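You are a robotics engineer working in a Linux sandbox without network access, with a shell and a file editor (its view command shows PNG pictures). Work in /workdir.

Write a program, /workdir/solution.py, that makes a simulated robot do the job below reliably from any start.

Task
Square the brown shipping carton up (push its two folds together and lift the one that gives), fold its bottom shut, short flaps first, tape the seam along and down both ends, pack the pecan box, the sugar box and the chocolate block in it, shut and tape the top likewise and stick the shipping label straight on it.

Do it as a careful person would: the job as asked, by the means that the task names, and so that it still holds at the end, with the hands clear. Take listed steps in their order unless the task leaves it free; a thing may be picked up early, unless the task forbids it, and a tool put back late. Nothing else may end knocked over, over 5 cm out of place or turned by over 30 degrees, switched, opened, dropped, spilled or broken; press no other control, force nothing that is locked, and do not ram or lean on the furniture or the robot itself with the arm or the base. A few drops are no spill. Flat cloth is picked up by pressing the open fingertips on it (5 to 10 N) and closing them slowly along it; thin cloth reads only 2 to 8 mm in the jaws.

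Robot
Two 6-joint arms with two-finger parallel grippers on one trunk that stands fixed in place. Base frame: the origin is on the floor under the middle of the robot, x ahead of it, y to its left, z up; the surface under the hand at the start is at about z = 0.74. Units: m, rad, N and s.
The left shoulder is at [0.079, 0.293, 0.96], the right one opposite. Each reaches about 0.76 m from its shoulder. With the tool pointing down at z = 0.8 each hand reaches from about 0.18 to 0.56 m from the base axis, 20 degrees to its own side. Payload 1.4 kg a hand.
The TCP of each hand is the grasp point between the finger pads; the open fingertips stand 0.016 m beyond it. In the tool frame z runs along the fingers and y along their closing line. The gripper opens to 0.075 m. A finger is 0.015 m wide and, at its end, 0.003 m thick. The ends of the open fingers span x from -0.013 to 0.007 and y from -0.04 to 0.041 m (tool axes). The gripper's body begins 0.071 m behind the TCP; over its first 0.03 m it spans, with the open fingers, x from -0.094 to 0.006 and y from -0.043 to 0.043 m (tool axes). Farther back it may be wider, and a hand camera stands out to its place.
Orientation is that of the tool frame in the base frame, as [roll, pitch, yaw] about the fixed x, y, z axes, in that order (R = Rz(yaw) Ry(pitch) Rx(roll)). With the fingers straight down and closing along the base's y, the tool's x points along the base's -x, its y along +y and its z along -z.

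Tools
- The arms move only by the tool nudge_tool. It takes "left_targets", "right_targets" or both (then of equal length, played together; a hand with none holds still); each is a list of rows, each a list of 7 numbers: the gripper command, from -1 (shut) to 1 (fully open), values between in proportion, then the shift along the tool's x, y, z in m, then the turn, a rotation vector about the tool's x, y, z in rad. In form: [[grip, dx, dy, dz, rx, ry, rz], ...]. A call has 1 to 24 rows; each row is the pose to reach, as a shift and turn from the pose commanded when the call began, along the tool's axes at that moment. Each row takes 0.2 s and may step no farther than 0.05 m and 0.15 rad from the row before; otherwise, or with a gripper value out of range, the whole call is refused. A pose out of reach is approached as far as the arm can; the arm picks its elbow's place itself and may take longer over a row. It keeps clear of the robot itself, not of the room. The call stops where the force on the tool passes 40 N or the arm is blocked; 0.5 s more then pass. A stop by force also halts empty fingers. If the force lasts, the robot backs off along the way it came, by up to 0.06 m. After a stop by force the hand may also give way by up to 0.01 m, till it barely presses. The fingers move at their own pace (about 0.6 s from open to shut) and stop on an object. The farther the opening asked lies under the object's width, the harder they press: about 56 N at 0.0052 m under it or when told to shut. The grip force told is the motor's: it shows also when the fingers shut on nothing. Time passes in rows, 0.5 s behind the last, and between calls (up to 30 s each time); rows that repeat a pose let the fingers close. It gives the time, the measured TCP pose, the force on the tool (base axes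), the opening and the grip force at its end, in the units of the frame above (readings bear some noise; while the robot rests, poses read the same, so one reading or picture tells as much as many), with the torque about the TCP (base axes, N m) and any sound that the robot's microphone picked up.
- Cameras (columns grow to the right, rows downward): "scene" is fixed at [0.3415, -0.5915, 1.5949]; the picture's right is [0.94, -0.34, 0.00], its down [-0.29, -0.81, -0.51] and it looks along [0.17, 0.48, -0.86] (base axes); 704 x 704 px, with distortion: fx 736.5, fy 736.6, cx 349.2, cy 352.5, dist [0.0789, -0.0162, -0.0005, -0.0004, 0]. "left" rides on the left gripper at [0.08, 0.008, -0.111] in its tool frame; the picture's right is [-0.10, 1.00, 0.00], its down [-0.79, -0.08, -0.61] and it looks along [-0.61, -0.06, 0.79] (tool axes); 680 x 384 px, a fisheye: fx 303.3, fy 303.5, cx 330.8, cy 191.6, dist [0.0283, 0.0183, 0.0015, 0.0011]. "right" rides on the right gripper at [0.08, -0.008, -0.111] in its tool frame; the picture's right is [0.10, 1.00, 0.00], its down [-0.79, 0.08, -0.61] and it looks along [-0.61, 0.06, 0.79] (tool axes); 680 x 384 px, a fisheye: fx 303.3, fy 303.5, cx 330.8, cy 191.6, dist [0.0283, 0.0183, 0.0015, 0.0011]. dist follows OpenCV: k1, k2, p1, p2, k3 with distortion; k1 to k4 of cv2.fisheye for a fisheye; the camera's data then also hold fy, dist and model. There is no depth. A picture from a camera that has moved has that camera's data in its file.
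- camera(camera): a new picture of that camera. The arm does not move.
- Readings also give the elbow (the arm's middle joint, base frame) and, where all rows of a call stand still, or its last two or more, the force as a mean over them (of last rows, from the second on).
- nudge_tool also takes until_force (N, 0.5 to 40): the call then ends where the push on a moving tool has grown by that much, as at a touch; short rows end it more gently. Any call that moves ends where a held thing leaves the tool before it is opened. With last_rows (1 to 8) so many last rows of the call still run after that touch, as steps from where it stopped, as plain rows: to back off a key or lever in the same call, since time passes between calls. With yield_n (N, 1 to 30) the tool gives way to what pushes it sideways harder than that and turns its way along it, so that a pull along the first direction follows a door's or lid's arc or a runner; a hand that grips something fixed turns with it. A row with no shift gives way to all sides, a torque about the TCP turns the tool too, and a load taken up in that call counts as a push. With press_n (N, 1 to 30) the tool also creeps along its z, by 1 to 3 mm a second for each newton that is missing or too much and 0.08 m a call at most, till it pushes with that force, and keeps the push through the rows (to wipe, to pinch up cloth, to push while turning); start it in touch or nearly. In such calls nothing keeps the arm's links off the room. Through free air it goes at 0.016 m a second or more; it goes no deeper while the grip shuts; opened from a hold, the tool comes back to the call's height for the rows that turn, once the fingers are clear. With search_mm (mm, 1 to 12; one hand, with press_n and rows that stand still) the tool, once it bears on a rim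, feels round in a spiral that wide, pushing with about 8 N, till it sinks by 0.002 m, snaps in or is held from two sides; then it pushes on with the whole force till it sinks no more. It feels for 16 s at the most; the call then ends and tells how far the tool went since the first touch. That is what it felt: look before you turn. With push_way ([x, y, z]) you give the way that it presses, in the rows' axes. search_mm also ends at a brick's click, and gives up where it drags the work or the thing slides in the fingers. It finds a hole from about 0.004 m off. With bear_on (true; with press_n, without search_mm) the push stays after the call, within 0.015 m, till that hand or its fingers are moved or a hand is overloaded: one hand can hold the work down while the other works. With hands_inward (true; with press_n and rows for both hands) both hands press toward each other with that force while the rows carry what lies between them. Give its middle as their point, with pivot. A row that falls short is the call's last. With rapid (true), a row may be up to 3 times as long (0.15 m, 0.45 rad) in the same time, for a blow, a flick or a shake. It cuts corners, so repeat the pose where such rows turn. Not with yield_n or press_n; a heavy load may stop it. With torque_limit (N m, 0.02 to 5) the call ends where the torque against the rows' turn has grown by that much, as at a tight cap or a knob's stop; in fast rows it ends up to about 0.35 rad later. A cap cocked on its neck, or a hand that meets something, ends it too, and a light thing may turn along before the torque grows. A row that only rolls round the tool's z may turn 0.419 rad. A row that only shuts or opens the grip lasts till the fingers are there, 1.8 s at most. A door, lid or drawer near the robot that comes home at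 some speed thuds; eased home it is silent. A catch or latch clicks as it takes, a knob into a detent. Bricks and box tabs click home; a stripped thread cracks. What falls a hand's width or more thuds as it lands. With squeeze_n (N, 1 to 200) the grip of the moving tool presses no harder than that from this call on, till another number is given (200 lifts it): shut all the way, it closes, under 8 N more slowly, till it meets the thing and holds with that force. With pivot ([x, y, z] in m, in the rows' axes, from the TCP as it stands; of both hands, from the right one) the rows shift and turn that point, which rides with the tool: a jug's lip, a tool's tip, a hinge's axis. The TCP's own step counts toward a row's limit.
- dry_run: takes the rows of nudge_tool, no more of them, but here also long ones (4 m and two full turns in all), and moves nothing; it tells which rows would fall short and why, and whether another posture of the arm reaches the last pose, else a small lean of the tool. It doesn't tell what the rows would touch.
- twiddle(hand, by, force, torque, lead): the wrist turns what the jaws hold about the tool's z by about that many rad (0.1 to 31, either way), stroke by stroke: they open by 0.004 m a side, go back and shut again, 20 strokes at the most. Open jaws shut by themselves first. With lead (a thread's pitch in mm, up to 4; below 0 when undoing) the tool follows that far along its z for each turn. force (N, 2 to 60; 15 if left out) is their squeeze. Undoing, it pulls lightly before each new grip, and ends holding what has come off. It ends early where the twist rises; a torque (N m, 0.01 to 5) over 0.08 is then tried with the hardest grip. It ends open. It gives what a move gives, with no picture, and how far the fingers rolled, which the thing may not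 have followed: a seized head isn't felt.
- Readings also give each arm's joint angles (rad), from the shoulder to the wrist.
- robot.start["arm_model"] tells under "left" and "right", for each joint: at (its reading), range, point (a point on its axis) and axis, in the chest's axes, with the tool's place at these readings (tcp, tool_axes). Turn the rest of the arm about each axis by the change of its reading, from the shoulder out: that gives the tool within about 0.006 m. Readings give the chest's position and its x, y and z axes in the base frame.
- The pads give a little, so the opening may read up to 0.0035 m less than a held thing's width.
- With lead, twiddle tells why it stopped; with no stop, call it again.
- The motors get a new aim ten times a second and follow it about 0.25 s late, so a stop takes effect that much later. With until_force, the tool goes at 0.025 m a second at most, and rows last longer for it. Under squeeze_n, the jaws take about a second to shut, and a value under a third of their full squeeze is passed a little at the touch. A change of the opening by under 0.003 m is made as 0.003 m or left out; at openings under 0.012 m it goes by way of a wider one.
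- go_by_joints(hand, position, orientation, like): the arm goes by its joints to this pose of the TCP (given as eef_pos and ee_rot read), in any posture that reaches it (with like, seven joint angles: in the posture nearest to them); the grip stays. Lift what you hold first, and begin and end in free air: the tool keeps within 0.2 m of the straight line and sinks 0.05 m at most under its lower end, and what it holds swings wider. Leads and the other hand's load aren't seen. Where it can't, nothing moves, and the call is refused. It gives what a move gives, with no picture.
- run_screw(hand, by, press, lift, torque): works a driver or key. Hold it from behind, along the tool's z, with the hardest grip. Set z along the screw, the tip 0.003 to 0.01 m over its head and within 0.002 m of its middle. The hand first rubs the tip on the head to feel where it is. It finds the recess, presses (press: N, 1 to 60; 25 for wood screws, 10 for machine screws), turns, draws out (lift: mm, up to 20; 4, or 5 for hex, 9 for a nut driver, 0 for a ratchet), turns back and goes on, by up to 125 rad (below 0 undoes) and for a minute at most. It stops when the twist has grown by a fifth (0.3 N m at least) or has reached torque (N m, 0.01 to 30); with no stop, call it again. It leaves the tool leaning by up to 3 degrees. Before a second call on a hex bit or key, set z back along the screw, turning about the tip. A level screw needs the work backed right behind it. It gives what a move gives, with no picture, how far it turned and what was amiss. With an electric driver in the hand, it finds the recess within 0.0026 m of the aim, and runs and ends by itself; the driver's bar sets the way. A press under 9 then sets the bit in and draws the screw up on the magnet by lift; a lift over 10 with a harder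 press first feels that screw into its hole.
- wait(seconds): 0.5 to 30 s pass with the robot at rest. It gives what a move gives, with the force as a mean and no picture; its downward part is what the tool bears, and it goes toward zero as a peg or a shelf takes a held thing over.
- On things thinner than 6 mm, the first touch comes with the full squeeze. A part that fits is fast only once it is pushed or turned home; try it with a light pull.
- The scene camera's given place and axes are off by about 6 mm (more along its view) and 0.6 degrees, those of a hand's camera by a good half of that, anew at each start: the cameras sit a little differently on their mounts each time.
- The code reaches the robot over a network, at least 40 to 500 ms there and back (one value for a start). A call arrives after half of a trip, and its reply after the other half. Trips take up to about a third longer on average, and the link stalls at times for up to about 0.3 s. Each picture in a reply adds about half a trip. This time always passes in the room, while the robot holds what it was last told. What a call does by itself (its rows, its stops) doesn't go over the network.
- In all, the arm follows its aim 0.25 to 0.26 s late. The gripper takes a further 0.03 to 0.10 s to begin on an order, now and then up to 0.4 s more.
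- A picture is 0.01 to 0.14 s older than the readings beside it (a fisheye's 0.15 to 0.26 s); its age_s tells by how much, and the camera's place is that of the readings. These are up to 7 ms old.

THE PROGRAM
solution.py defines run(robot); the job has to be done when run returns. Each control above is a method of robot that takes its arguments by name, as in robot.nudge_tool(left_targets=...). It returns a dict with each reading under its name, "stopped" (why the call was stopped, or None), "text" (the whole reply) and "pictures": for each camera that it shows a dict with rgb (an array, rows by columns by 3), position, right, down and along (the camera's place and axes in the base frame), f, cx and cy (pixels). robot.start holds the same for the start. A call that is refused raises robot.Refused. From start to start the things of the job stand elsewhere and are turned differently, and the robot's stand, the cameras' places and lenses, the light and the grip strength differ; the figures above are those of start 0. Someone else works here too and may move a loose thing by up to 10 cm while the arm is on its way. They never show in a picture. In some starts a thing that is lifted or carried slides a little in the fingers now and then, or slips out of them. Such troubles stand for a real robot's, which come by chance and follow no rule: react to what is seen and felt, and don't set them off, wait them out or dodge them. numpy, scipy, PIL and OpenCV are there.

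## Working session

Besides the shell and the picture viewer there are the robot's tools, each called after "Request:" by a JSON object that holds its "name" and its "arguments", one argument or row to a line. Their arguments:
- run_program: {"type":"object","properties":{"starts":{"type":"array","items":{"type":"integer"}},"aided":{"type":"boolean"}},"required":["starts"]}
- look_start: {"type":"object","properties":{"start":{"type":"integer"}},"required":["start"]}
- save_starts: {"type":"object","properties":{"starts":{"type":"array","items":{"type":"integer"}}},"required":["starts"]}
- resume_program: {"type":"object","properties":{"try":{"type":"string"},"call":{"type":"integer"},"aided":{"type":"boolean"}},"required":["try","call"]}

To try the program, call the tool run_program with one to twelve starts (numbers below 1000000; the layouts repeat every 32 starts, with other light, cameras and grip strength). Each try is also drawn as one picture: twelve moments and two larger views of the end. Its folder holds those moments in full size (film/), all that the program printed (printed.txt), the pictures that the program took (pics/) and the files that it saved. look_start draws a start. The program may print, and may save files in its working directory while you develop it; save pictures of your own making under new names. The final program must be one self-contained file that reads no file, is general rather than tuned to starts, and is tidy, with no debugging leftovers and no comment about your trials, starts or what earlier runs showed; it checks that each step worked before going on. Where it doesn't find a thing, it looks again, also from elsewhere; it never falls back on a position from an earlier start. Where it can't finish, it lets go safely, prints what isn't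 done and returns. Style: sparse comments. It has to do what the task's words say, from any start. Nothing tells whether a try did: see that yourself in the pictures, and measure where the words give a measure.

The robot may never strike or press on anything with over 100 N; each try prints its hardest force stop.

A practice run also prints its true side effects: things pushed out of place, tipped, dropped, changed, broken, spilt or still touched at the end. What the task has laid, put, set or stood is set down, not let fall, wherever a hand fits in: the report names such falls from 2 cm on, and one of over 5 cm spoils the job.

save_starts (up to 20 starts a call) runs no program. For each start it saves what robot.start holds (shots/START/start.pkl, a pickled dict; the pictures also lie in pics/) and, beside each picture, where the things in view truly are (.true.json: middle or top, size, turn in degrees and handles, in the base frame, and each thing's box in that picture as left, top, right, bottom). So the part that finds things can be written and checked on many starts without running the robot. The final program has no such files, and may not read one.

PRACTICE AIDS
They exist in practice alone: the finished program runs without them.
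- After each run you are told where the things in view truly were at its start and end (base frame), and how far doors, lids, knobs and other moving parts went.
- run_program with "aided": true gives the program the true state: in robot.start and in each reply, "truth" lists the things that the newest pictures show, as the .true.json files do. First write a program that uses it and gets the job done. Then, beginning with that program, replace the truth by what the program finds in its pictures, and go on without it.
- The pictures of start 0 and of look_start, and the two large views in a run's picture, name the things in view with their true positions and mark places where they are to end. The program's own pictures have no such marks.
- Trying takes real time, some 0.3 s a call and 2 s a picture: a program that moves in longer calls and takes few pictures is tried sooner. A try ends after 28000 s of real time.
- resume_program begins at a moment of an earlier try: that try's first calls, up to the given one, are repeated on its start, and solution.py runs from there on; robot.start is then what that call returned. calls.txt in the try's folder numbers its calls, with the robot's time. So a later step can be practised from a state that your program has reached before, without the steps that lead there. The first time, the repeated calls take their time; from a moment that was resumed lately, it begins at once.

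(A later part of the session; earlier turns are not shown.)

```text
truly, at the start (base frame, m): brown shipping carton middle [0.472, 0.094, 0.742], turned -95.0 degrees; pecan box middle [0.442, 0.373, 0.762], turned 73.0 degrees; brown shipping carton inside top [0.422, 0.098, 0.823], turned -95.0 degrees; sugar box middle [0.345, -0.241, 0.762], turned -80.0 degrees; chocolate block middle [0.31, 0.326, 0.753], turned -73.0 degrees; shipping label middle [0.542, 0.306, 0.815], turned -95.0 degrees; brown shipping carton back bottom flap middle [0.363, -0.057, 0.751], turned to 0.0 degrees (shut 90.0, open 0.0); brown shipping carton front bottom flap middle [0.376, 0.102, 0.742], turned to 0.0 degrees (shut 90.0, open 0.0); brown shipping carton back wall middle [0.459, -0.065, 0.751], turned to 178.0 degrees (shut 90.0, open 0.0); brown shipping carton left bottom flap middle [0.382, 0.132, 0.748], turned to 0.0 degrees (shut 90.0, open 0.0); brown shipping carton left wall middle [0.474, 0.124, 0.748], turned to 2.0 degrees (shut 90.0, open 0.0); label feeder middle [0.568, 0.304, 0.777], turned -95.0 degrees; brown shipping carton back top flap middle [0.555, -0.073, 0.751], turned to 0.0 degrees (shut 90.0, open 0.0); brown shipping carton left top flap middle [0.566, 0.117, 0.748], turned to 0.0 degrees (shut 90.0, open 0.0); brown shipping carton front top flap middle [0.568, 0.087, 0.742], turned to 0.0 degrees (shut 90.0, open 0.0); red tape gun middle [0.49, -0.367, 0.769], turned 1.0 degrees
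truly, at the end (base frame, m): brown shipping carton middle [0.415, -0.077, 0.797], turned 153.0 degrees; shipping label middle [0.434, -0.036, 0.855], turned -117.0 degrees; brown shipping carton right top flap middle [0.387, 0.03, 0.849], turned to 89.7 degrees (shut 90.0, open 0.0); red tape gun middle [0.487, -0.366, 0.769], turned 2.0 degrees; brown shipping carton right wall middle [0.35, 0.048, 0.797], turned to 87.8 degrees (shut 90.0, open 0.0); brown shipping carton back top flap middle [0.465, 0.035, 0.853], turned to 90.0 degrees (shut 90.0, open 0.0); brown shipping carton back wall middle [0.484, 0.071, 0.797], turned to 92.2 degrees (shut 90.0, open 0.0); brown shipping carton front top flap middle [0.434, -0.041, 0.853], turned to 90.0 degrees (shut 90.0, open 0.0); label feeder middle [0.568, 0.304, 0.777], turned -95.0 degrees; brown shipping carton left wall middle [0.549, -0.053, 0.797], turned to 87.8 degrees (shut 90.0, open 0.0)
truly, parts that move: brown shipping carton back bottom flap turns from 90 (shut) to 0 (open) degrees: 0 at the start, -20.1 to 90.3 on the way, 90 at the end; brown shipping carton front bottom flap turns from 90 (shut) to 0 (open) degrees: 0 at the start, -0.3 to 90.3 on the way, 90 at the end; brown shipping carton back wall turns from 90 (shut) to 0 (open) degrees: 178 at the start, 45 to 178 on the way, 92.2 at the end; brown shipping carton left bottom flap turns from 90 (shut) to 0 (open) degrees: 0 at the start, 0 to 152 on the way, 89.7 at the end; brown shipping carton left wall turns from 90 (shut) to 0 (open) degrees: 2 at the start, 2 to 135 on the way, 87.8 at the end; brown shipping carton back top flap turns from 90 (shut) to 0 (open) degrees: 0 at the start, 0 to 90.3 on the way, 90 at the end; brown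 shipping carton left top flap turns from 90 (shut) to 0 (open) degrees: 0 at the start, -1.6 to 143.3 on the way, 89.7 at the end; brown shipping carton front top flap turns from 90 (shut) to 0 (open) degrees: 0 at the start, -2.4 to 90.3 on the way, 90 at the end
3.874] [ 0.489 -0.366  2.349] [True, False, False, False] 0.03 9
#617 saw tape gu (512 -384 74) e(-4 2 0) 0.81 1.0
#621 gripped tape gun 0.0218 l(326 203 985) F[ 0  0 -1] f[0 0 1] r(511 -453 756) F[ 0  0 -1] f[1 0 2]
#629 saw tape gu (484 -374 1) e(-3 -8 -1) 0.84 1.9
                                                                                                                                                                                                                                                                                                                                                                                                                                                                                                                                                                                                                                                                                                                                                                                                                                                                                                                                                                                                                                                                                                                                                                                                                                                                                                                                                                                                                                                                                                                                                                                                                                                                                                                                                                                                                                                                                                                                          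                                                                                                                                                                                                                                                                                        
[0]
[1]
[2]
[3]
[4]
[5]
[6]
[7]
[8]
[9]
[10]
[11]
[12]
calls 629 time 1097 real 2767

start 39: the program ran to its end; ended at 1007 s after 623 calls; force stops 0; side effects: none; picture: runs/101_start39/film.png
truly, at the start (base frame, m): brown shipping carton middle [0.475, 0.05, 0.742], turned -90.0 degrees; pecan box middle [0.453, 0.26, 0.762], turned -87.0 degrees; brown shipping carton inside top [0.425, 0.05, 0.823], turned -90.0 degrees; sugar box middle [0.321, -0.37, 0.762], turned -70.0 degrees; chocolate block middle [0.331, 0.239, 0.753], turned -89.0 degrees; shipping label middle [0.568, 0.26, 0.815], turned -90.0 degrees; brown shipping carton back bottom flap middle [0.379, -0.11, 0.751], turned to 0.0 degrees (shut 90.0, open 0.0); brown shipping carton left bottom flap middle [0.383, 0.08, 0.748], turned to 0.0 degrees (shut 90.0, open 0.0); brown shipping carton right bottom flap middle [0.383, -0.14, 0.745], turned to -0.0 degrees (shut 90.0, open 0.0); brown shipping carton front bottom flap middle [0.379, 0.05, 0.742], turned to 0.0 degrees (shut 90.0, open 0.0); brown shipping carton left wall middle [0.475, 0.08, 0.748], turned to 2.0 degrees (shut 90.0, open 0.0); brown shipping carton back wall middle [0.475, -0.11, 0.751], turned to 178.0 degrees (shut 90.0, open 0.0); brown shipping carton right wall middle [0.475, -0.14, 0.745], turned to 2.0 degrees (shut 90.0, open 0.0); label feeder middle [0.594, 0.26, 0.777], turned -90.0 degrees; brown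 shipping carton left top flap middle [0.567, 0.08, 0.748], turned to 0.0 degrees (shut 90.0, open 0.0); brown shipping carton back top flap middle [0.571, -0.11, 0.751], turned to 0.0 degrees (shut 90.0, open 0.0)
truly, at the end (base frame, m): brown shipping carton middle [0.421, -0.075, 0.797], turned 154.0 degrees; shipping label middle [0.568, 0.26, 0.815], turned -90.0 degrees; brown shipping carton right top flap middle [0.39, 0.033, 0.849], turned to 90.1 degrees (shut 90.0, open 0.0); brown shipping carton back top flap middle [0.472, 0.046, 0.877], turned to 53.2 degrees (shut 90.0, open 0.0); brown shipping carton right wall middle [0.353, 0.049, 0.797], turned to 87.6 degrees (shut 90.0, open 0.0); brown shipping carton front top flap middle [0.435, -0.046, 0.877], turned to 53.3 degrees (shut 90.0, open 0.0); red tape gun middle [0.61, -0.133, 0.791], turned -149.0 degrees; brown shipping carton back wall middle [0.486, 0.075, 0.797], turned to 92.4 degrees (shut 90.0, open 0.0); brown shipping carton left top flap middle [0.517, -0.033, 0.849], turned to 89.6 degrees (shut 90.0, open 0.0); brown shipping carton left wall middle [0.554, -0.049, 0.797], turned to 87.6 degrees (shut 90.0, open 0.0); brown shipping carton front bottom flap middle [0.438, -0.038, 0.742], turned to 90.0 degrees (shut 90.0, open 0.0); label feeder middle [0.594, 0.26, 0.777], turned -90.0 degrees
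truly, parts that move: brown shipping carton back bottom flap turns from 90 (shut) to 0 (open) degrees: 0 at the start, -18.9 to 90.3 on the way, 90 at the end; brown shipping carton left bottom flap turns from 90 (shut) to 0 (open) degrees: 0 at the start, 0 to 149.1 on the way, 89.7 at the end; brown shipping carton right bottom flap turns from 90 (shut) to 0 (open) degrees: -0 at the start, -0 to 145.2 on the way, 89.7 at the end; brown shipping carton front bottom flap turns from 90 (shut) to 0 (open) degrees: 0 at the start, -1.3 to 90.3 on the way, 90 at the end; brown shipping carton left wall turns from 90 (shut) to 0 (open) degrees: 2 at the start, 2 to 135 on the way, 87.6 at the end; brown shipping carton back wall turns from 90 (shut) to 0 (open) degrees: 178 at the start, 45 to 178 on the way, 92.4 at the end; brown shipping carton right wall turns from 90 (shut) to 0 (open) degrees: 2 at the start, 2 to 135 on the way, 87.6 at the end; brown shipping carton left top flap turns from 90 (shut) to 0 (open) degrees: 0 at the start, -1.4 to 145.5 on the way, 89.6 at the end
) e(-85 -232 45) 0.00 2.8
#622 saw tape gu (606 -128 -154) e(-4 5 -5) 0.33 1.3
#622 saw tape gu (594 -129 -116) e(-16 4 33) 0.14 1.7
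#622 saw tape gu (609 -126 -162) e(-1 7 -13) 0.33 1.2
shut and tape the top: the tape does not cover the seam
#622 work:2175 seal:1864
                                                                                                                                                                                                                                                                                                                                                                                                                                                                                                                                                                                                                                                                                                                                                                                                                                                                                                                                                                                                                                                                                                                                                                                                                                                                                                                                                                                                                                                                                                                                                                                                                                                                                                                                                                    
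[3]
[4]
[5]
[6]
[7]
[8]
[9]
[10]
SLIP #497 7.0s r(560 -223 1069)
FAIL gun: stopped in row 12 (right hand): the held thing left the tool; the commanded pose is now the measured one
FAIL handling: the tape gun is not to be seen
FAIL shut and tape the top: the tape does not cover the seam
FAIL handling: the tape gun is not to be seen
FAIL shut and tape the top: the tape does not cover the seam
FAIL handling: the tape gun is not to be seen
FAIL shut and tape the top: the tape does not cover the seam
calls 623 time 1004 real 2519

start 63: the program ran to its end; ended at 1132 s after 673 calls; force stops 2, the hardest at 40 N; side effects: none; picture: runs/101_start63/film.png
truly, at the start (base frame, m): brown shipping carton middle [0.457, 0.024, 0.742], turned -95.0 degrees; pecan box middle [0.424, 0.278, 0.762], turned -86.0 degrees; brown shipping carton inside top [0.408, 0.028, 0.823], turned -95.0 degrees; sugar box middle [0.324, -0.312, 0.762], turned -98.0 degrees; chocolate block middle [0.318, 0.23, 0.753], turned 58.0 degrees; shipping label middle [0.562, 0.289, 0.815], turned -88.0 degrees; brown shipping carton back bottom flap middle [0.348, -0.127, 0.751], turned to 0.0 degrees (shut 90.0, open 0.0); brown shipping carton right bottom flap middle [0.349, -0.158, 0.745], turned to -0.0 degrees (shut 90.0, open 0.0); brown shipping carton front bottom flap middle [0.361, 0.032, 0.742], turned to 0.0 degrees (shut 90.0, open 0.0); brown shipping carton left bottom flap middle [0.367, 0.062, 0.748], turned to 0.0 degrees (shut 90.0, open 0.0); brown shipping carton back wall middle [0.444, -0.135, 0.751], turned to 178.0 degrees (shut 90.0, open 0.0); brown shipping carton right wall middle [0.441, -0.165, 0.745], turned to 2.0 degrees (shut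 90.0, open 0.0); brown shipping carton left wall middle [0.459, 0.054, 0.748], turned to 2.0 degrees (shut 90.0, open 0.0); brown shipping carton back top flap middle [0.54, -0.143, 0.751], turned to 0.0 degrees (shut 90.0, open 0.0); brown shipping carton right top flap middle [0.533, -0.173, 0.745], turned to -0.0 degrees (shut 90.0, open 0.0); brown shipping carton front top flap middle [0.553, 0.016, 0.742], turned to 0.0 degrees (shut 90.0, open 0.0)
truly, at the end (base frame, m): brown shipping carton middle [0.329, -0.04, 0.797], turned 99.0 degrees; pecan box middle [0.454, 0.003, 0.77], turned 98.0 degrees; brown shipping carton inside top [0.41, -0.028, 0.748], turned 99.0 degrees; sugar box middle [0.375, 0.023, 0.769], turned -81.0 degrees; chocolate block middle [0.395, -0.078, 0.76], turned -82.0 degrees; shipping label middle [0.562, 0.288, 0.815], turned -88.0 degrees; brown shipping carton right top flap middle [0.391, 0.087, 0.89], turned to -1.5 degrees (shut 90.0, open 0.0); brown shipping carton right wall middle [0.392, 0.086, 0.797], turned to 87.6 degrees (shut 90.0, open 0.0); brown shipping carton left top flap middle [0.427, -0.135, 0.89], turned to 0.2 degrees (shut 90.0, open 0.0); brown shipping carton front top flap middle [0.329, -0.04, 0.894], turned to 0.2 degrees (shut 90.0, open 0.0); brown shipping carton back top flap middle [0.49, -0.009, 0.894], turned to -0.1 degrees (shut 90.0, open 0.0); brown shipping carton right bottom flap middle [0.4, 0.046, 0.745], turned to 89.7 degrees (shut 90.0, open 0.0); brown shipping carton back wall middle [0.49, -0.009, 0.797], turned to 92.4 degrees (shut 90.0, open 0.0); brown shipping carton left wall middle [0.427, -0.135, 0.797], turned to 87.6 degrees (shut 90.0, open 0.0); label feeder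 middle [0.588, 0.29, 0.777], turned -88.0 degrees; brown shipping carton front bottom flap middle [0.369, -0.034, 0.742], turned to 90.0 degrees (shut 90.0, open 0.0)
truly, parts that move: brown shipping carton back bottom flap turns from 90 (shut) to 0 (open) degrees: 0 at the start, -17.2 to 90.3 on the way, 90 at the end; brown shipping carton right bottom flap turns from 90 (shut) to 0 (open) degrees: -0 at the start, -0 to 140.7 on the way, 89.7 at the end; brown shipping carton front bottom flap turns from 90 (shut) to 0 (open) degrees: 0 at the start, -0.6 to 90.3 on the way, 90 at the end; brown shipping carton left bottom flap turns from 90 (shut) to 0 (open) degrees: 0 at the start, 0 to 156.3 on the way, 89.7 at the end; brown shipping carton back wall turns from 90 (shut) to 0 (open) degrees: 178 at the start, 45 to 178 on the way, 92.4 at the end; brown shipping carton right wall turns from 90 (shut) to 0 (open) degrees: 2 at the start, 2 to 135 on the way, 87.6 at the end; brown shipping carton left wall turns from 90 (shut) to 0 (open) degrees: 2 at the start, 2 to 135 on the way, 87.6 at the end; brown shipping carton back top flap turns from 90 (shut) to 0 (open) degrees: 0 at the start, -0.1 to 6.3 on the way, -0.1 at the end
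0 0.2
#672 saw chocola (249 352 61) e(-146 430 -37) 0.00 0.0
#672 saw chocola (249 352 91) e(-146 430 -7) 0.00 0.0
#672 saw chocola (249 352 31) e(-146 430 -67) 0.00 0.0
pack the chocolate block: the chocolate block is not to be seen
#672 work:2175 pack:1993 find:959
                                                                                                                                                                                                                                                                                                                                                                                                                                                                                                                                                                                                                                                                                                                                                                                                                                                                                                                                                                                                                                                                                                                                                                                                                                                                                                                                                                                                                                                                                                                                                                                                                                                                                                                                                                    
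his posture; short by 0.0 m and 0.052 rad)
FAIL pack the chocolate block: stopped in row 5 (left hand): the force on the tool passed its limit at 40 N (the readings are from after the stop); the commanded pose is now the mea
FAIL pack the chocolate block: the chocolate block is not to be seen
FAIL pack the chocolate block: the chocolate block is not to be seen
FAIL pack the chocolate block: the chocolate block is not to be seen
FAIL pack the chocolate block: the chocolate block is not to be seen
calls 673 time 1130 real 2618

start 42: the program ran to its end; ended at 1152 s after 614 calls; force stops 0; side effects: none; picture: runs/101_start42/film.png
truly, at the start (base frame, m): brown shipping carton middle [0.402, 0.057, 0.742], turned -82.0 degrees; pecan box middle [0.449, 0.386, 0.762], turned -100.0 degrees; brown shipping carton inside top [0.353, 0.049, 0.823], turned -82.0 degrees; sugar box middle [0.401, -0.325, 0.762], turned -86.0 degrees; chocolate block middle [0.408, 0.248, 0.753], turned 94.0 degrees; shipping label middle [0.607, 0.24, 0.815], turned -110.0 degrees; brown shipping carton front bottom flap middle [0.306, 0.043, 0.742], turned to 0.0 degrees (shut 90.0, open 0.0); brown shipping carton back bottom flap middle [0.33, -0.116, 0.751], turned to 0.0 degrees (shut 90.0, open 0.0); brown shipping carton left bottom flap middle [0.306, 0.073, 0.748], turned to 0.0 degrees (shut 90.0, open 0.0); brown shipping carton back wall middle [0.425, -0.102, 0.751], turned to 178.0 degrees (shut 90.0, open 0.0); brown shipping carton left wall middle [0.397, 0.086, 0.748], turned to 2.0 degrees (shut 90.0, open 0.0); brown shipping carton front top flap middle [0.497, 0.071, 0.742], turned to 0.0 degrees (shut 90.0, open 0.0); brown shipping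 carton back top flap middle [0.52, -0.088, 0.751], turned to 0.0 degrees (shut 90.0, open 0.0); brown shipping carton left top flap middle [0.489, 0.1, 0.748], turned to 0.0 degrees (shut 90.0, open 0.0); label feeder middle [0.632, 0.231, 0.777], turned -110.0 degrees
truly, at the end (base frame, m): brown shipping carton middle [0.418, -0.088, 0.797], turned 151.0 degrees; shipping label middle [0.435, -0.048, 0.855], turned -120.0 degrees; brown shipping carton right top flap middle [0.394, 0.021, 0.849], turned to 89.8 degrees (shut 90.0, open 0.0); red tape gun middle [0.621, -0.383, 0.769], turned 8.0 degrees; brown shipping carton right wall middle [0.357, 0.04, 0.797], turned to 87.6 degrees (shut 90.0, open 0.0); brown shipping carton back top flap middle [0.472, 0.023, 0.853], turned to 90.0 degrees (shut 90.0, open 0.0); brown shipping carton back wall middle [0.492, 0.058, 0.797], turned to 92.4 degrees (shut 90.0, open 0.0); brown shipping carton front top flap middle [0.438, -0.052, 0.853], turned to 90.1 degrees (shut 90.0, open 0.0); brown shipping carton left top flap middle [0.516, -0.051, 0.846], turned to 94.4 degrees (shut 90.0, open 0.0); label feeder middle [0.632, 0.231, 0.777], turned -110.0 degrees; brown shipping carton front bottom flap middle [0.438, -0.052, 0.742], turned to 90.0 degrees (shut 90.0, open 0.0); brown shipping carton left wall middle [0.553, -0.069, 0.797], turned to 87.6 degrees (shut 90.0, open 0.0)
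truly, parts that move: brown shipping carton front bottom flap turns from 90 (shut) to 0 (open) degrees: 0 at the start, -0.3 to 90.3 on the way, 90 at the end; brown shipping carton back bottom flap turns from 90 (shut) to 0 (open) degrees: 0 at the start, -19.4 to 90.3 on the way, 90 at the end; brown shipping carton left bottom flap turns from 90 (shut) to 0 (open) degrees: 0 at the start, 0 to 149.5 on the way, 89.7 at the end; brown shipping carton back wall turns from 90 (shut) to 0 (open) degrees: 178 at the start, 45 to 178 on the way, 92.4 at the end; brown shipping carton left wall turns from 90 (shut) to 0 (open) degrees: 2 at the start, 2 to 135 on the way, 87.6 at the end; brown shipping carton front top flap turns from 90 (shut) to 0 (open) degrees: 0 at the start, -3.3 to 90.4 on the way, 90.1 at the end; brown shipping carton back top flap turns from 90 (shut) to 0 (open) degrees: 0 at the start, 0 to 90.3 on the way, 90 at the end; brown shipping carton left top flap turns from 90 (shut) to 0 (open) degrees: 0 at the start, -1.4 to 155.5 on the way, 94.4 at the end
3.648] [ 0.636 -0.36  10.56 ] [True, False, False, False] 0.038 9
#601 saw tape gu (535 -321 74) e(8 21 3) 0.78 0.9
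#606 gripped tape gun 0.0218 l(330 203 984) F[0 0 0] f[0 0 0] r(535 -390 757) F[ 0  0 -1] f[-1  0  0]
#614 saw tape gu (630 -364 10) e(9 19 2) 0.90 2.8
                                                                                                                                                                                                                                                                                                                                                                                                                                                                                                                                                                                                                                                                                                                                                                                                                                                                                                                                                                                                                                                                                                                                                                                                                                                                                                                                                                                                                                                                                                                                                                                                                                                                                                                                                                                                                                                                                                                                                                                                                                                                                                                                                                                                                                  
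[0]
[1]
[2]
[3]
[4]
[5]
[6]
[7]
[8]
[9]
[10]
[11]
[12]
calls 614 time 1151 real 2846

start 43: the program ran to its end; ended at 1004 s after 635 calls; force stops 0; side effects: none; picture: runs/101_start43/film.png
truly, at the start (base frame, m): brown shipping carton middle [0.482, 0.103, 0.742], turned -66.0 degrees; pecan box middle [0.505, 0.355, 0.762], turned -88.0 degrees; brown shipping carton inside top [0.437, 0.083, 0.823], turned -66.0 degrees; sugar box middle [0.373, -0.268, 0.762], turned -101.0 degrees; chocolate block middle [0.41, 0.292, 0.753], turned -95.0 degrees; shipping label middle [0.617, 0.354, 0.815], turned -61.0 degrees; brown shipping carton front bottom flap middle [0.395, 0.063, 0.742], turned to 0.0 degrees (shut 90.0, open 0.0); brown shipping carton left bottom flap middle [0.386, 0.092, 0.748], turned to 0.0 degrees (shut 90.0, open 0.0); brown shipping carton back bottom flap middle [0.461, -0.082, 0.751], turned to 0.0 degrees (shut 90.0, open 0.0); brown shipping carton right bottom flap middle [0.477, -0.108, 0.745], turned to -0.0 degrees (shut 90.0, open 0.0); brown shipping carton left wall middle [0.47, 0.13, 0.748], turned to 2.0 degrees (shut 90.0, open 0.0); brown shipping carton back wall middle [0.548, -0.042, 0.751], turned to 178.0 degrees (shut 90.0, open 0.0); brown shipping carton left top flap middle [0.554, 0.169, 0.748], turned to 0.0 degrees (shut 90.0, open 0.0); brown shipping carton right wall middle [0.561, -0.07, 0.745], turned to 2.0 degrees (shut 90.0, open 0.0); brown shipping carton front top flap middle [0.57, 0.143, 0.742], turned to 0.0 degrees (shut 90.0, open 0.0); label feeder middle [0.64, 0.367, 0.777], turned -61.0 degrees
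truly, at the end (base frame, m): brown shipping carton middle [0.424, -0.096, 0.797], turned 151.0 degrees; shipping label middle [0.443, -0.052, 0.855], turned -119.0 degrees; red tape gun middle [0.663, -0.346, 0.769], turned 12.0 degrees; brown shipping carton back top flap middle [0.477, 0.015, 0.853], turned to 90.0 degrees (shut 90.0, open 0.0); brown shipping carton front top flap middle [0.443, -0.06, 0.853], turned to 90.1 degrees (shut 90.0, open 0.0); brown shipping carton left top flap middle [0.522, -0.059, 0.849], turned to 90.2 degrees (shut 90.0, open 0.0); brown shipping carton front bottom flap middle [0.443, -0.06, 0.742], turned to 90.0 degrees (shut 90.0, open 0.0); brown shipping carton left wall middle [0.558, -0.077, 0.797], turned to 87.6 degrees (shut 90.0, open 0.0); label feeder middle [0.64, 0.367, 0.777], turned -61.0 degrees
truly, parts that move: brown shipping carton front bottom flap turns from 90 (shut) to 0 (open) degrees: 0 at the start, -1.5 to 90.4 on the way, 90 at the end; brown shipping carton left bottom flap turns from 90 (shut) to 0 (open) degrees: 0 at the start, 0 to 149.2 on the way, 89.7 at the end; brown shipping carton back bottom flap turns from 90 (shut) to 0 (open) degrees: 0 at the start, -18.5 to 90.3 on the way, 90 at the end; brown shipping carton right bottom flap turns from 90 (shut) to 0 (open) degrees: -0 at the start, -0 to 148.3 on the way, 89.7 at the end; brown shipping carton left wall turns from 90 (shut) to 0 (open) degrees: 2 at the start, 2 to 135 on the way, 87.6 at the end; brown shipping carton back wall turns from 90 (shut) to 0 (open) degrees: 178 at the start, 45 to 178 on the way, 92.4 at the end; brown shipping carton left top flap turns from 90 (shut) to 0 (open) degrees: 0 at the start, -1.6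 to 148.7 on the way, 90.2 at the end; brown shipping carton right wall turns from 90 (shut) to 0 (open) degrees: 2 at the start, 2 to 135 on the way, 87.6 at the end
7.792] [ 0.669 -0.324 13.765] [True, False, False, False] 0.032 9
#623 saw tape gu (571 -343 58) e(7 19 2) 0.78 0.8
#627 gripped tape gun 0.0217 l(337 198 983) F[0 0 1] f[0 0 0] r(551 -409 757) F[ 0  0 -1] f[ 0 -1  0]
#635 saw tape gu (668 -330 13) e(5 16 1) 0.81 2.0
                                                                                                                                                                                                                                                                                                                                                                                                                                                                                                                                                                                                                                                                                                                                                                                                                                                                                                                                                                                                                                                                                                                                                                                                                                                                                                                                                                                                                                                                                                                                                                                                                                                                                                                                                                                                                                                                                                                                                                                                                                             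                                                                                                                                                                                     
[0]
[1]
[2]
[3]
[4]
[5]
[6]
[7]
[8]
[9]
[10]
[11]
[12]
calls 635 time 1004 real 2719

start 46: the program ran to its end; ended at 989 s after 636 calls; force stops 0; side effects: none; picture: runs/101_start46/film.png
truly, at the start (base frame, m): brown shipping carton middle [0.334, 0.102, 0.742], turned -71.0 degrees; pecan box middle [0.463, 0.475, 0.762], turned 93.0 degrees; brown shipping carton inside top [0.288, 0.085, 0.823], turned -71.0 degrees; sugar box middle [0.307, -0.247, 0.762], turned -78.0 degrees; chocolate block middle [0.296, 0.389, 0.753], turned -139.0 degrees; shipping label middle [0.535, 0.335, 0.815], turned -92.0 degrees; brown shipping carton back bottom flap middle [0.297, -0.081, 0.751], turned to 0.0 degrees (shut 90.0, open 0.0); brown shipping carton front bottom flap middle [0.243, 0.07, 0.742], turned to 0.0 degrees (shut 90.0, open 0.0); brown shipping carton left bottom flap middle [0.237, 0.1, 0.748], turned to 0.0 degrees (shut 90.0, open 0.0); brown shipping carton back wall middle [0.387, -0.049, 0.751], turned to 178.0 degrees (shut 90.0, open 0.0); brown shipping carton left wall middle [0.324, 0.13, 0.748], turned to 2.0 degrees (shut 90.0, open 0.0); brown shipping carton back top flap middle [0.478, -0.017, 0.751], turned to 0.0 degrees (shut 90.0, open 0.0); brown shipping carton front top flap middle [0.425, 0.134, 0.742], turned to 0.0 degrees (shut 90.0, open 0.0); brown shipping carton left top flap middle [0.412, 0.161, 0.748], turned to 0.0 degrees (shut 90.0, open 0.0); label feeder middle [0.561, 0.334, 0.777], turned -92.0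 degrees; red tape gun middle [0.498, -0.215, 0.769], turned 15.0 degrees
truly, at the end (base frame, m): brown shipping carton middle [0.407, -0.073, 0.797], turned 152.0 degrees; shipping label middle [0.427, -0.034, 0.855], turned -118.0 degrees; red tape gun middle [0.498, -0.213, 0.769], turned 15.0 degrees; brown shipping carton right top flap middle [0.383, 0.032, 0.849], turned to 89.7 degrees (shut 90.0, open 0.0); brown shipping carton right wall middle [0.347, 0.051, 0.797], turned to 90.5 degrees (shut 90.0, open 0.0); brown shipping carton back top flap middle [0.466, 0.035, 0.853], turned to 90.0 degrees (shut 90.0, open 0.0); brown shipping carton back wall middle [0.485, 0.071, 0.797], turned to 89.5 degrees (shut 90.0, open 0.0); brown shipping carton front top flap middle [0.426, -0.037, 0.853], turned to 90.0 degrees (shut 90.0, open 0.0); brown shipping carton left top flap middle [0.509, -0.034, 0.849], turned to 89.7 degrees (shut 90.0, open 0.0); label feeder middle [0.561, 0.334, 0.777], turned -92.0 degrees; brown shipping carton left wall middle [0.545, -0.053, 0.797], turned to 90.5 degrees (shut 90.0, open 0.0)
truly, parts that move: brown shipping carton back bottom flap turns from 90 (shut) to 0 (open) degrees: 0 at the start, -20.2 to 90.3 on the way, 90 at the end; brown shipping carton front bottom flap turns from 90 (shut) to 0 (open) degrees: 0 at the start, -1.5 to 90.3 on the way, 90 at the end; brown shipping carton left bottom flap turns from 90 (shut) to 0 (open) degrees: 0 at the start, 0 to 146.3 on the way, 89.7 at the end; brown shipping carton back wall turns from 90 (shut) to 0 (open) degrees: 178 at the start, 45 to 178 on the way, 89.5 at the end; brown shipping carton left wall turns from 90 (shut) to 0 (open) degrees: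 2 at the start, 2 to 135 on the way, 90.5 at the end; brown shipping carton back top flap turns from 90 (shut) to 0 (open) degrees: 0 at the start, -1.1 to 90.3 on the way, 90 at the end; brown shipping carton front top flap turns from 90 (shut) to 0 (open) degrees: 0 at the start, -0.8 to 90.3 on the way, 90 at the end; brown shipping carton left top flap turns from 90 (shut) to 0 (open) degrees: 0 at the start, -1.9 to 133.9 on the way, 89.7 at the end
4.52 ] [ 0.508 -0.207 15.674] [True, False, False, False] 0.037 9
#624 saw tape gu (553 -251 74) e(7 6 1) 0.73 0.8
#628 gripped tape gun 0.0218 l(329 208 983) F[-1  0  1] f[0 1 0] r(550 -320 756) F[ 0  0 -1] f[-1  1  1]
#636 saw tape gu (506 -212 15) e(8 1 0) 0.82 1.5
                                                                                                                                                                                                                                                                                                                                                                                                                                                                                                                                                                                                                                                                                                                                                                                                                                                                                                                                                                                                                                                                                                                                                                                                                                                                                                                                                                                                                                                                                                                                                                                                                                                                                                                                       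                                                                                                                                                                                                                                                                                                                                                                                                                                                                                           
[0]
[1]
[2]
[3]
[4]
[5]
[6]
[7]
[8]
[9]
[10]
[11]
[12]
calls 636 time 988 real 2667

start 47: the program ran to its end; ended at 1015 s after 617 calls; force stops 0; side effects: none; picture: runs/101_start47/film.png
truly, at the start (base frame, m): brown shipping carton middle [0.38, 0.074, 0.742], turned -86.0 degrees; pecan box middle [0.454, 0.279, 0.762], turned -51.0 degrees; brown shipping carton inside top [0.331, 0.071, 0.823], turned -86.0 degrees; sugar box middle [0.4, -0.287, 0.762], turned -85.0 degrees; chocolate block middle [0.333, 0.275, 0.753], turned -116.0 degrees; shipping label middle [0.611, 0.236, 0.815], turned -118.0 degrees; brown shipping carton back bottom flap middle [0.294, -0.091, 0.751], turned to 0.0 degrees (shut 90.0, open 0.0); brown shipping carton front bottom flap middle [0.284, 0.068, 0.742], turned to 0.0 degrees (shut 90.0, open 0.0); brown shipping carton back wall middle [0.39, -0.085, 0.751], turned to 178.0 degrees (shut 90.0, open 0.0); brown shipping carton left wall middle [0.378, 0.104, 0.748], turned to 2.0 degrees (shut 90.0, open 0.0); brown shipping carton left bottom flap middle [0.286, 0.098, 0.748], turned to 0.0 degrees (shut 90.0, open 0.0); brown shipping carton left top flap middle [0.47, 0.11, 0.748], turned to 0.0 degrees (shut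 90.0, open 0.0); brown shipping carton front top flap middle [0.476, 0.08, 0.742], turned to 0.0 degrees (shut 90.0, open 0.0); brown shipping carton back top flap middle [0.487, -0.079, 0.751], turned to 0.0 degrees (shut 90.0, open 0.0); label feeder middle [0.634, 0.224, 0.777], turned -118.0 degrees
truly, at the end (base frame, m): brown shipping carton middle [0.414, -0.077, 0.797], turned 153.0 degrees; shipping label middle [0.431, -0.037, 0.855], turned -116.0 degrees; brown shipping carton right top flap middle [0.385, 0.031, 0.849], turned to 89.8 degrees (shut 90.0, open 0.0); red tape gun middle [0.493, -0.419, 0.769], turned 3.0 degrees; brown shipping carton right wall middle [0.348, 0.048, 0.797], turned to 87.6 degrees (shut 90.0, open 0.0); brown shipping carton back top flap middle [0.463, 0.036, 0.853], turned to 90.0 degrees (shut 90.0, open 0.0); brown shipping carton back wall middle [0.481, 0.072, 0.797], turned to 92.4 degrees (shut 90.0, open 0.0); brown shipping carton front top flap middle [0.432, -0.041, 0.853], turned to 90.1 degrees (shut 90.0, open 0.0); brown shipping carton back bottom flap middle [0.463, 0.036, 0.742], turned to 90.0 degrees (shut 90.0, open 0.0); label feeder middle [0.634, 0.224, 0.777], turned -118.0 degrees
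truly, parts that move: brown shipping carton back bottom flap turns from 90 (shut) to 0 (open) degrees: 0 at the start, -9.9 to 90.3 on the way, 90 at the end; brown shipping carton front bottom flap turns from 90 (shut) to 0 (open) degrees: 0 at the start, -0.8 to 90.3 on the way, 90 at the end; brown shipping carton back wall turns from 90 (shut) to 0 (open) degrees: 178 at the start, 45 to 178 on the way, 92.4 at the end; brown shipping carton left wall turns from 90 (shut) to 0 (open) degrees: 2 at the start, 2 to 135 on the way, 87.6 at the end; brown shipping carton left bottom flap turns from 90 (shut) to 0 (open) degrees: 0 at the start, 0 to 146.3 on the way, 89.7 at the end; brown shipping carton left top flap turns from 90 (shut) to 0 (open) degrees: 0 at the start, -1.3 to 147.3 on the way, 89.8 at the end; brown shipping carton front top flap turns from 90 (shut) to 0 (open) degrees: 0 at the start, -4 to 90.3 on the way, 90.1 at the end; brown shipping carton back top flap turns from 90 (shut) to 0 (open) degrees: 0 at the start, -0.7 to 90.3 on the way, 90 at the end
952] [ 0.49  -0.418  3.106] [True, False, False, False] 0.021 9
#605 saw tape gu (487 -417 76) e(-7 -1 1) 0.74 0.9
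#609 gripped tape gun 0.0218 l(322 204 984) F[0 0 0] f[-1  0 -1] r(488 -487 755) F[ 0  0 -1] f[0 1 3]
#617 saw tape gu (490 -427 2) e(-3 -8 -1) 0.81 1.2
                                                                                                                                                                                                                                                                                                                                                                                                                                                                                                                                                                                                                                                                                                                                                                                                                                                                                                                                                                                                                                                                                                                                                                                                                                                                                                                                                                                                                                                                                                                                                                                                                                                                                                                                                                                                                                                                                                                                                                                                                                                                                                                                                                                                                                  
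[0]
[1]
[2]
[3]
[4]
[5]
[6]
[7]
[8]
[9]
[10]
[11]
[12]
calls 617 time 1015 real 2605
```

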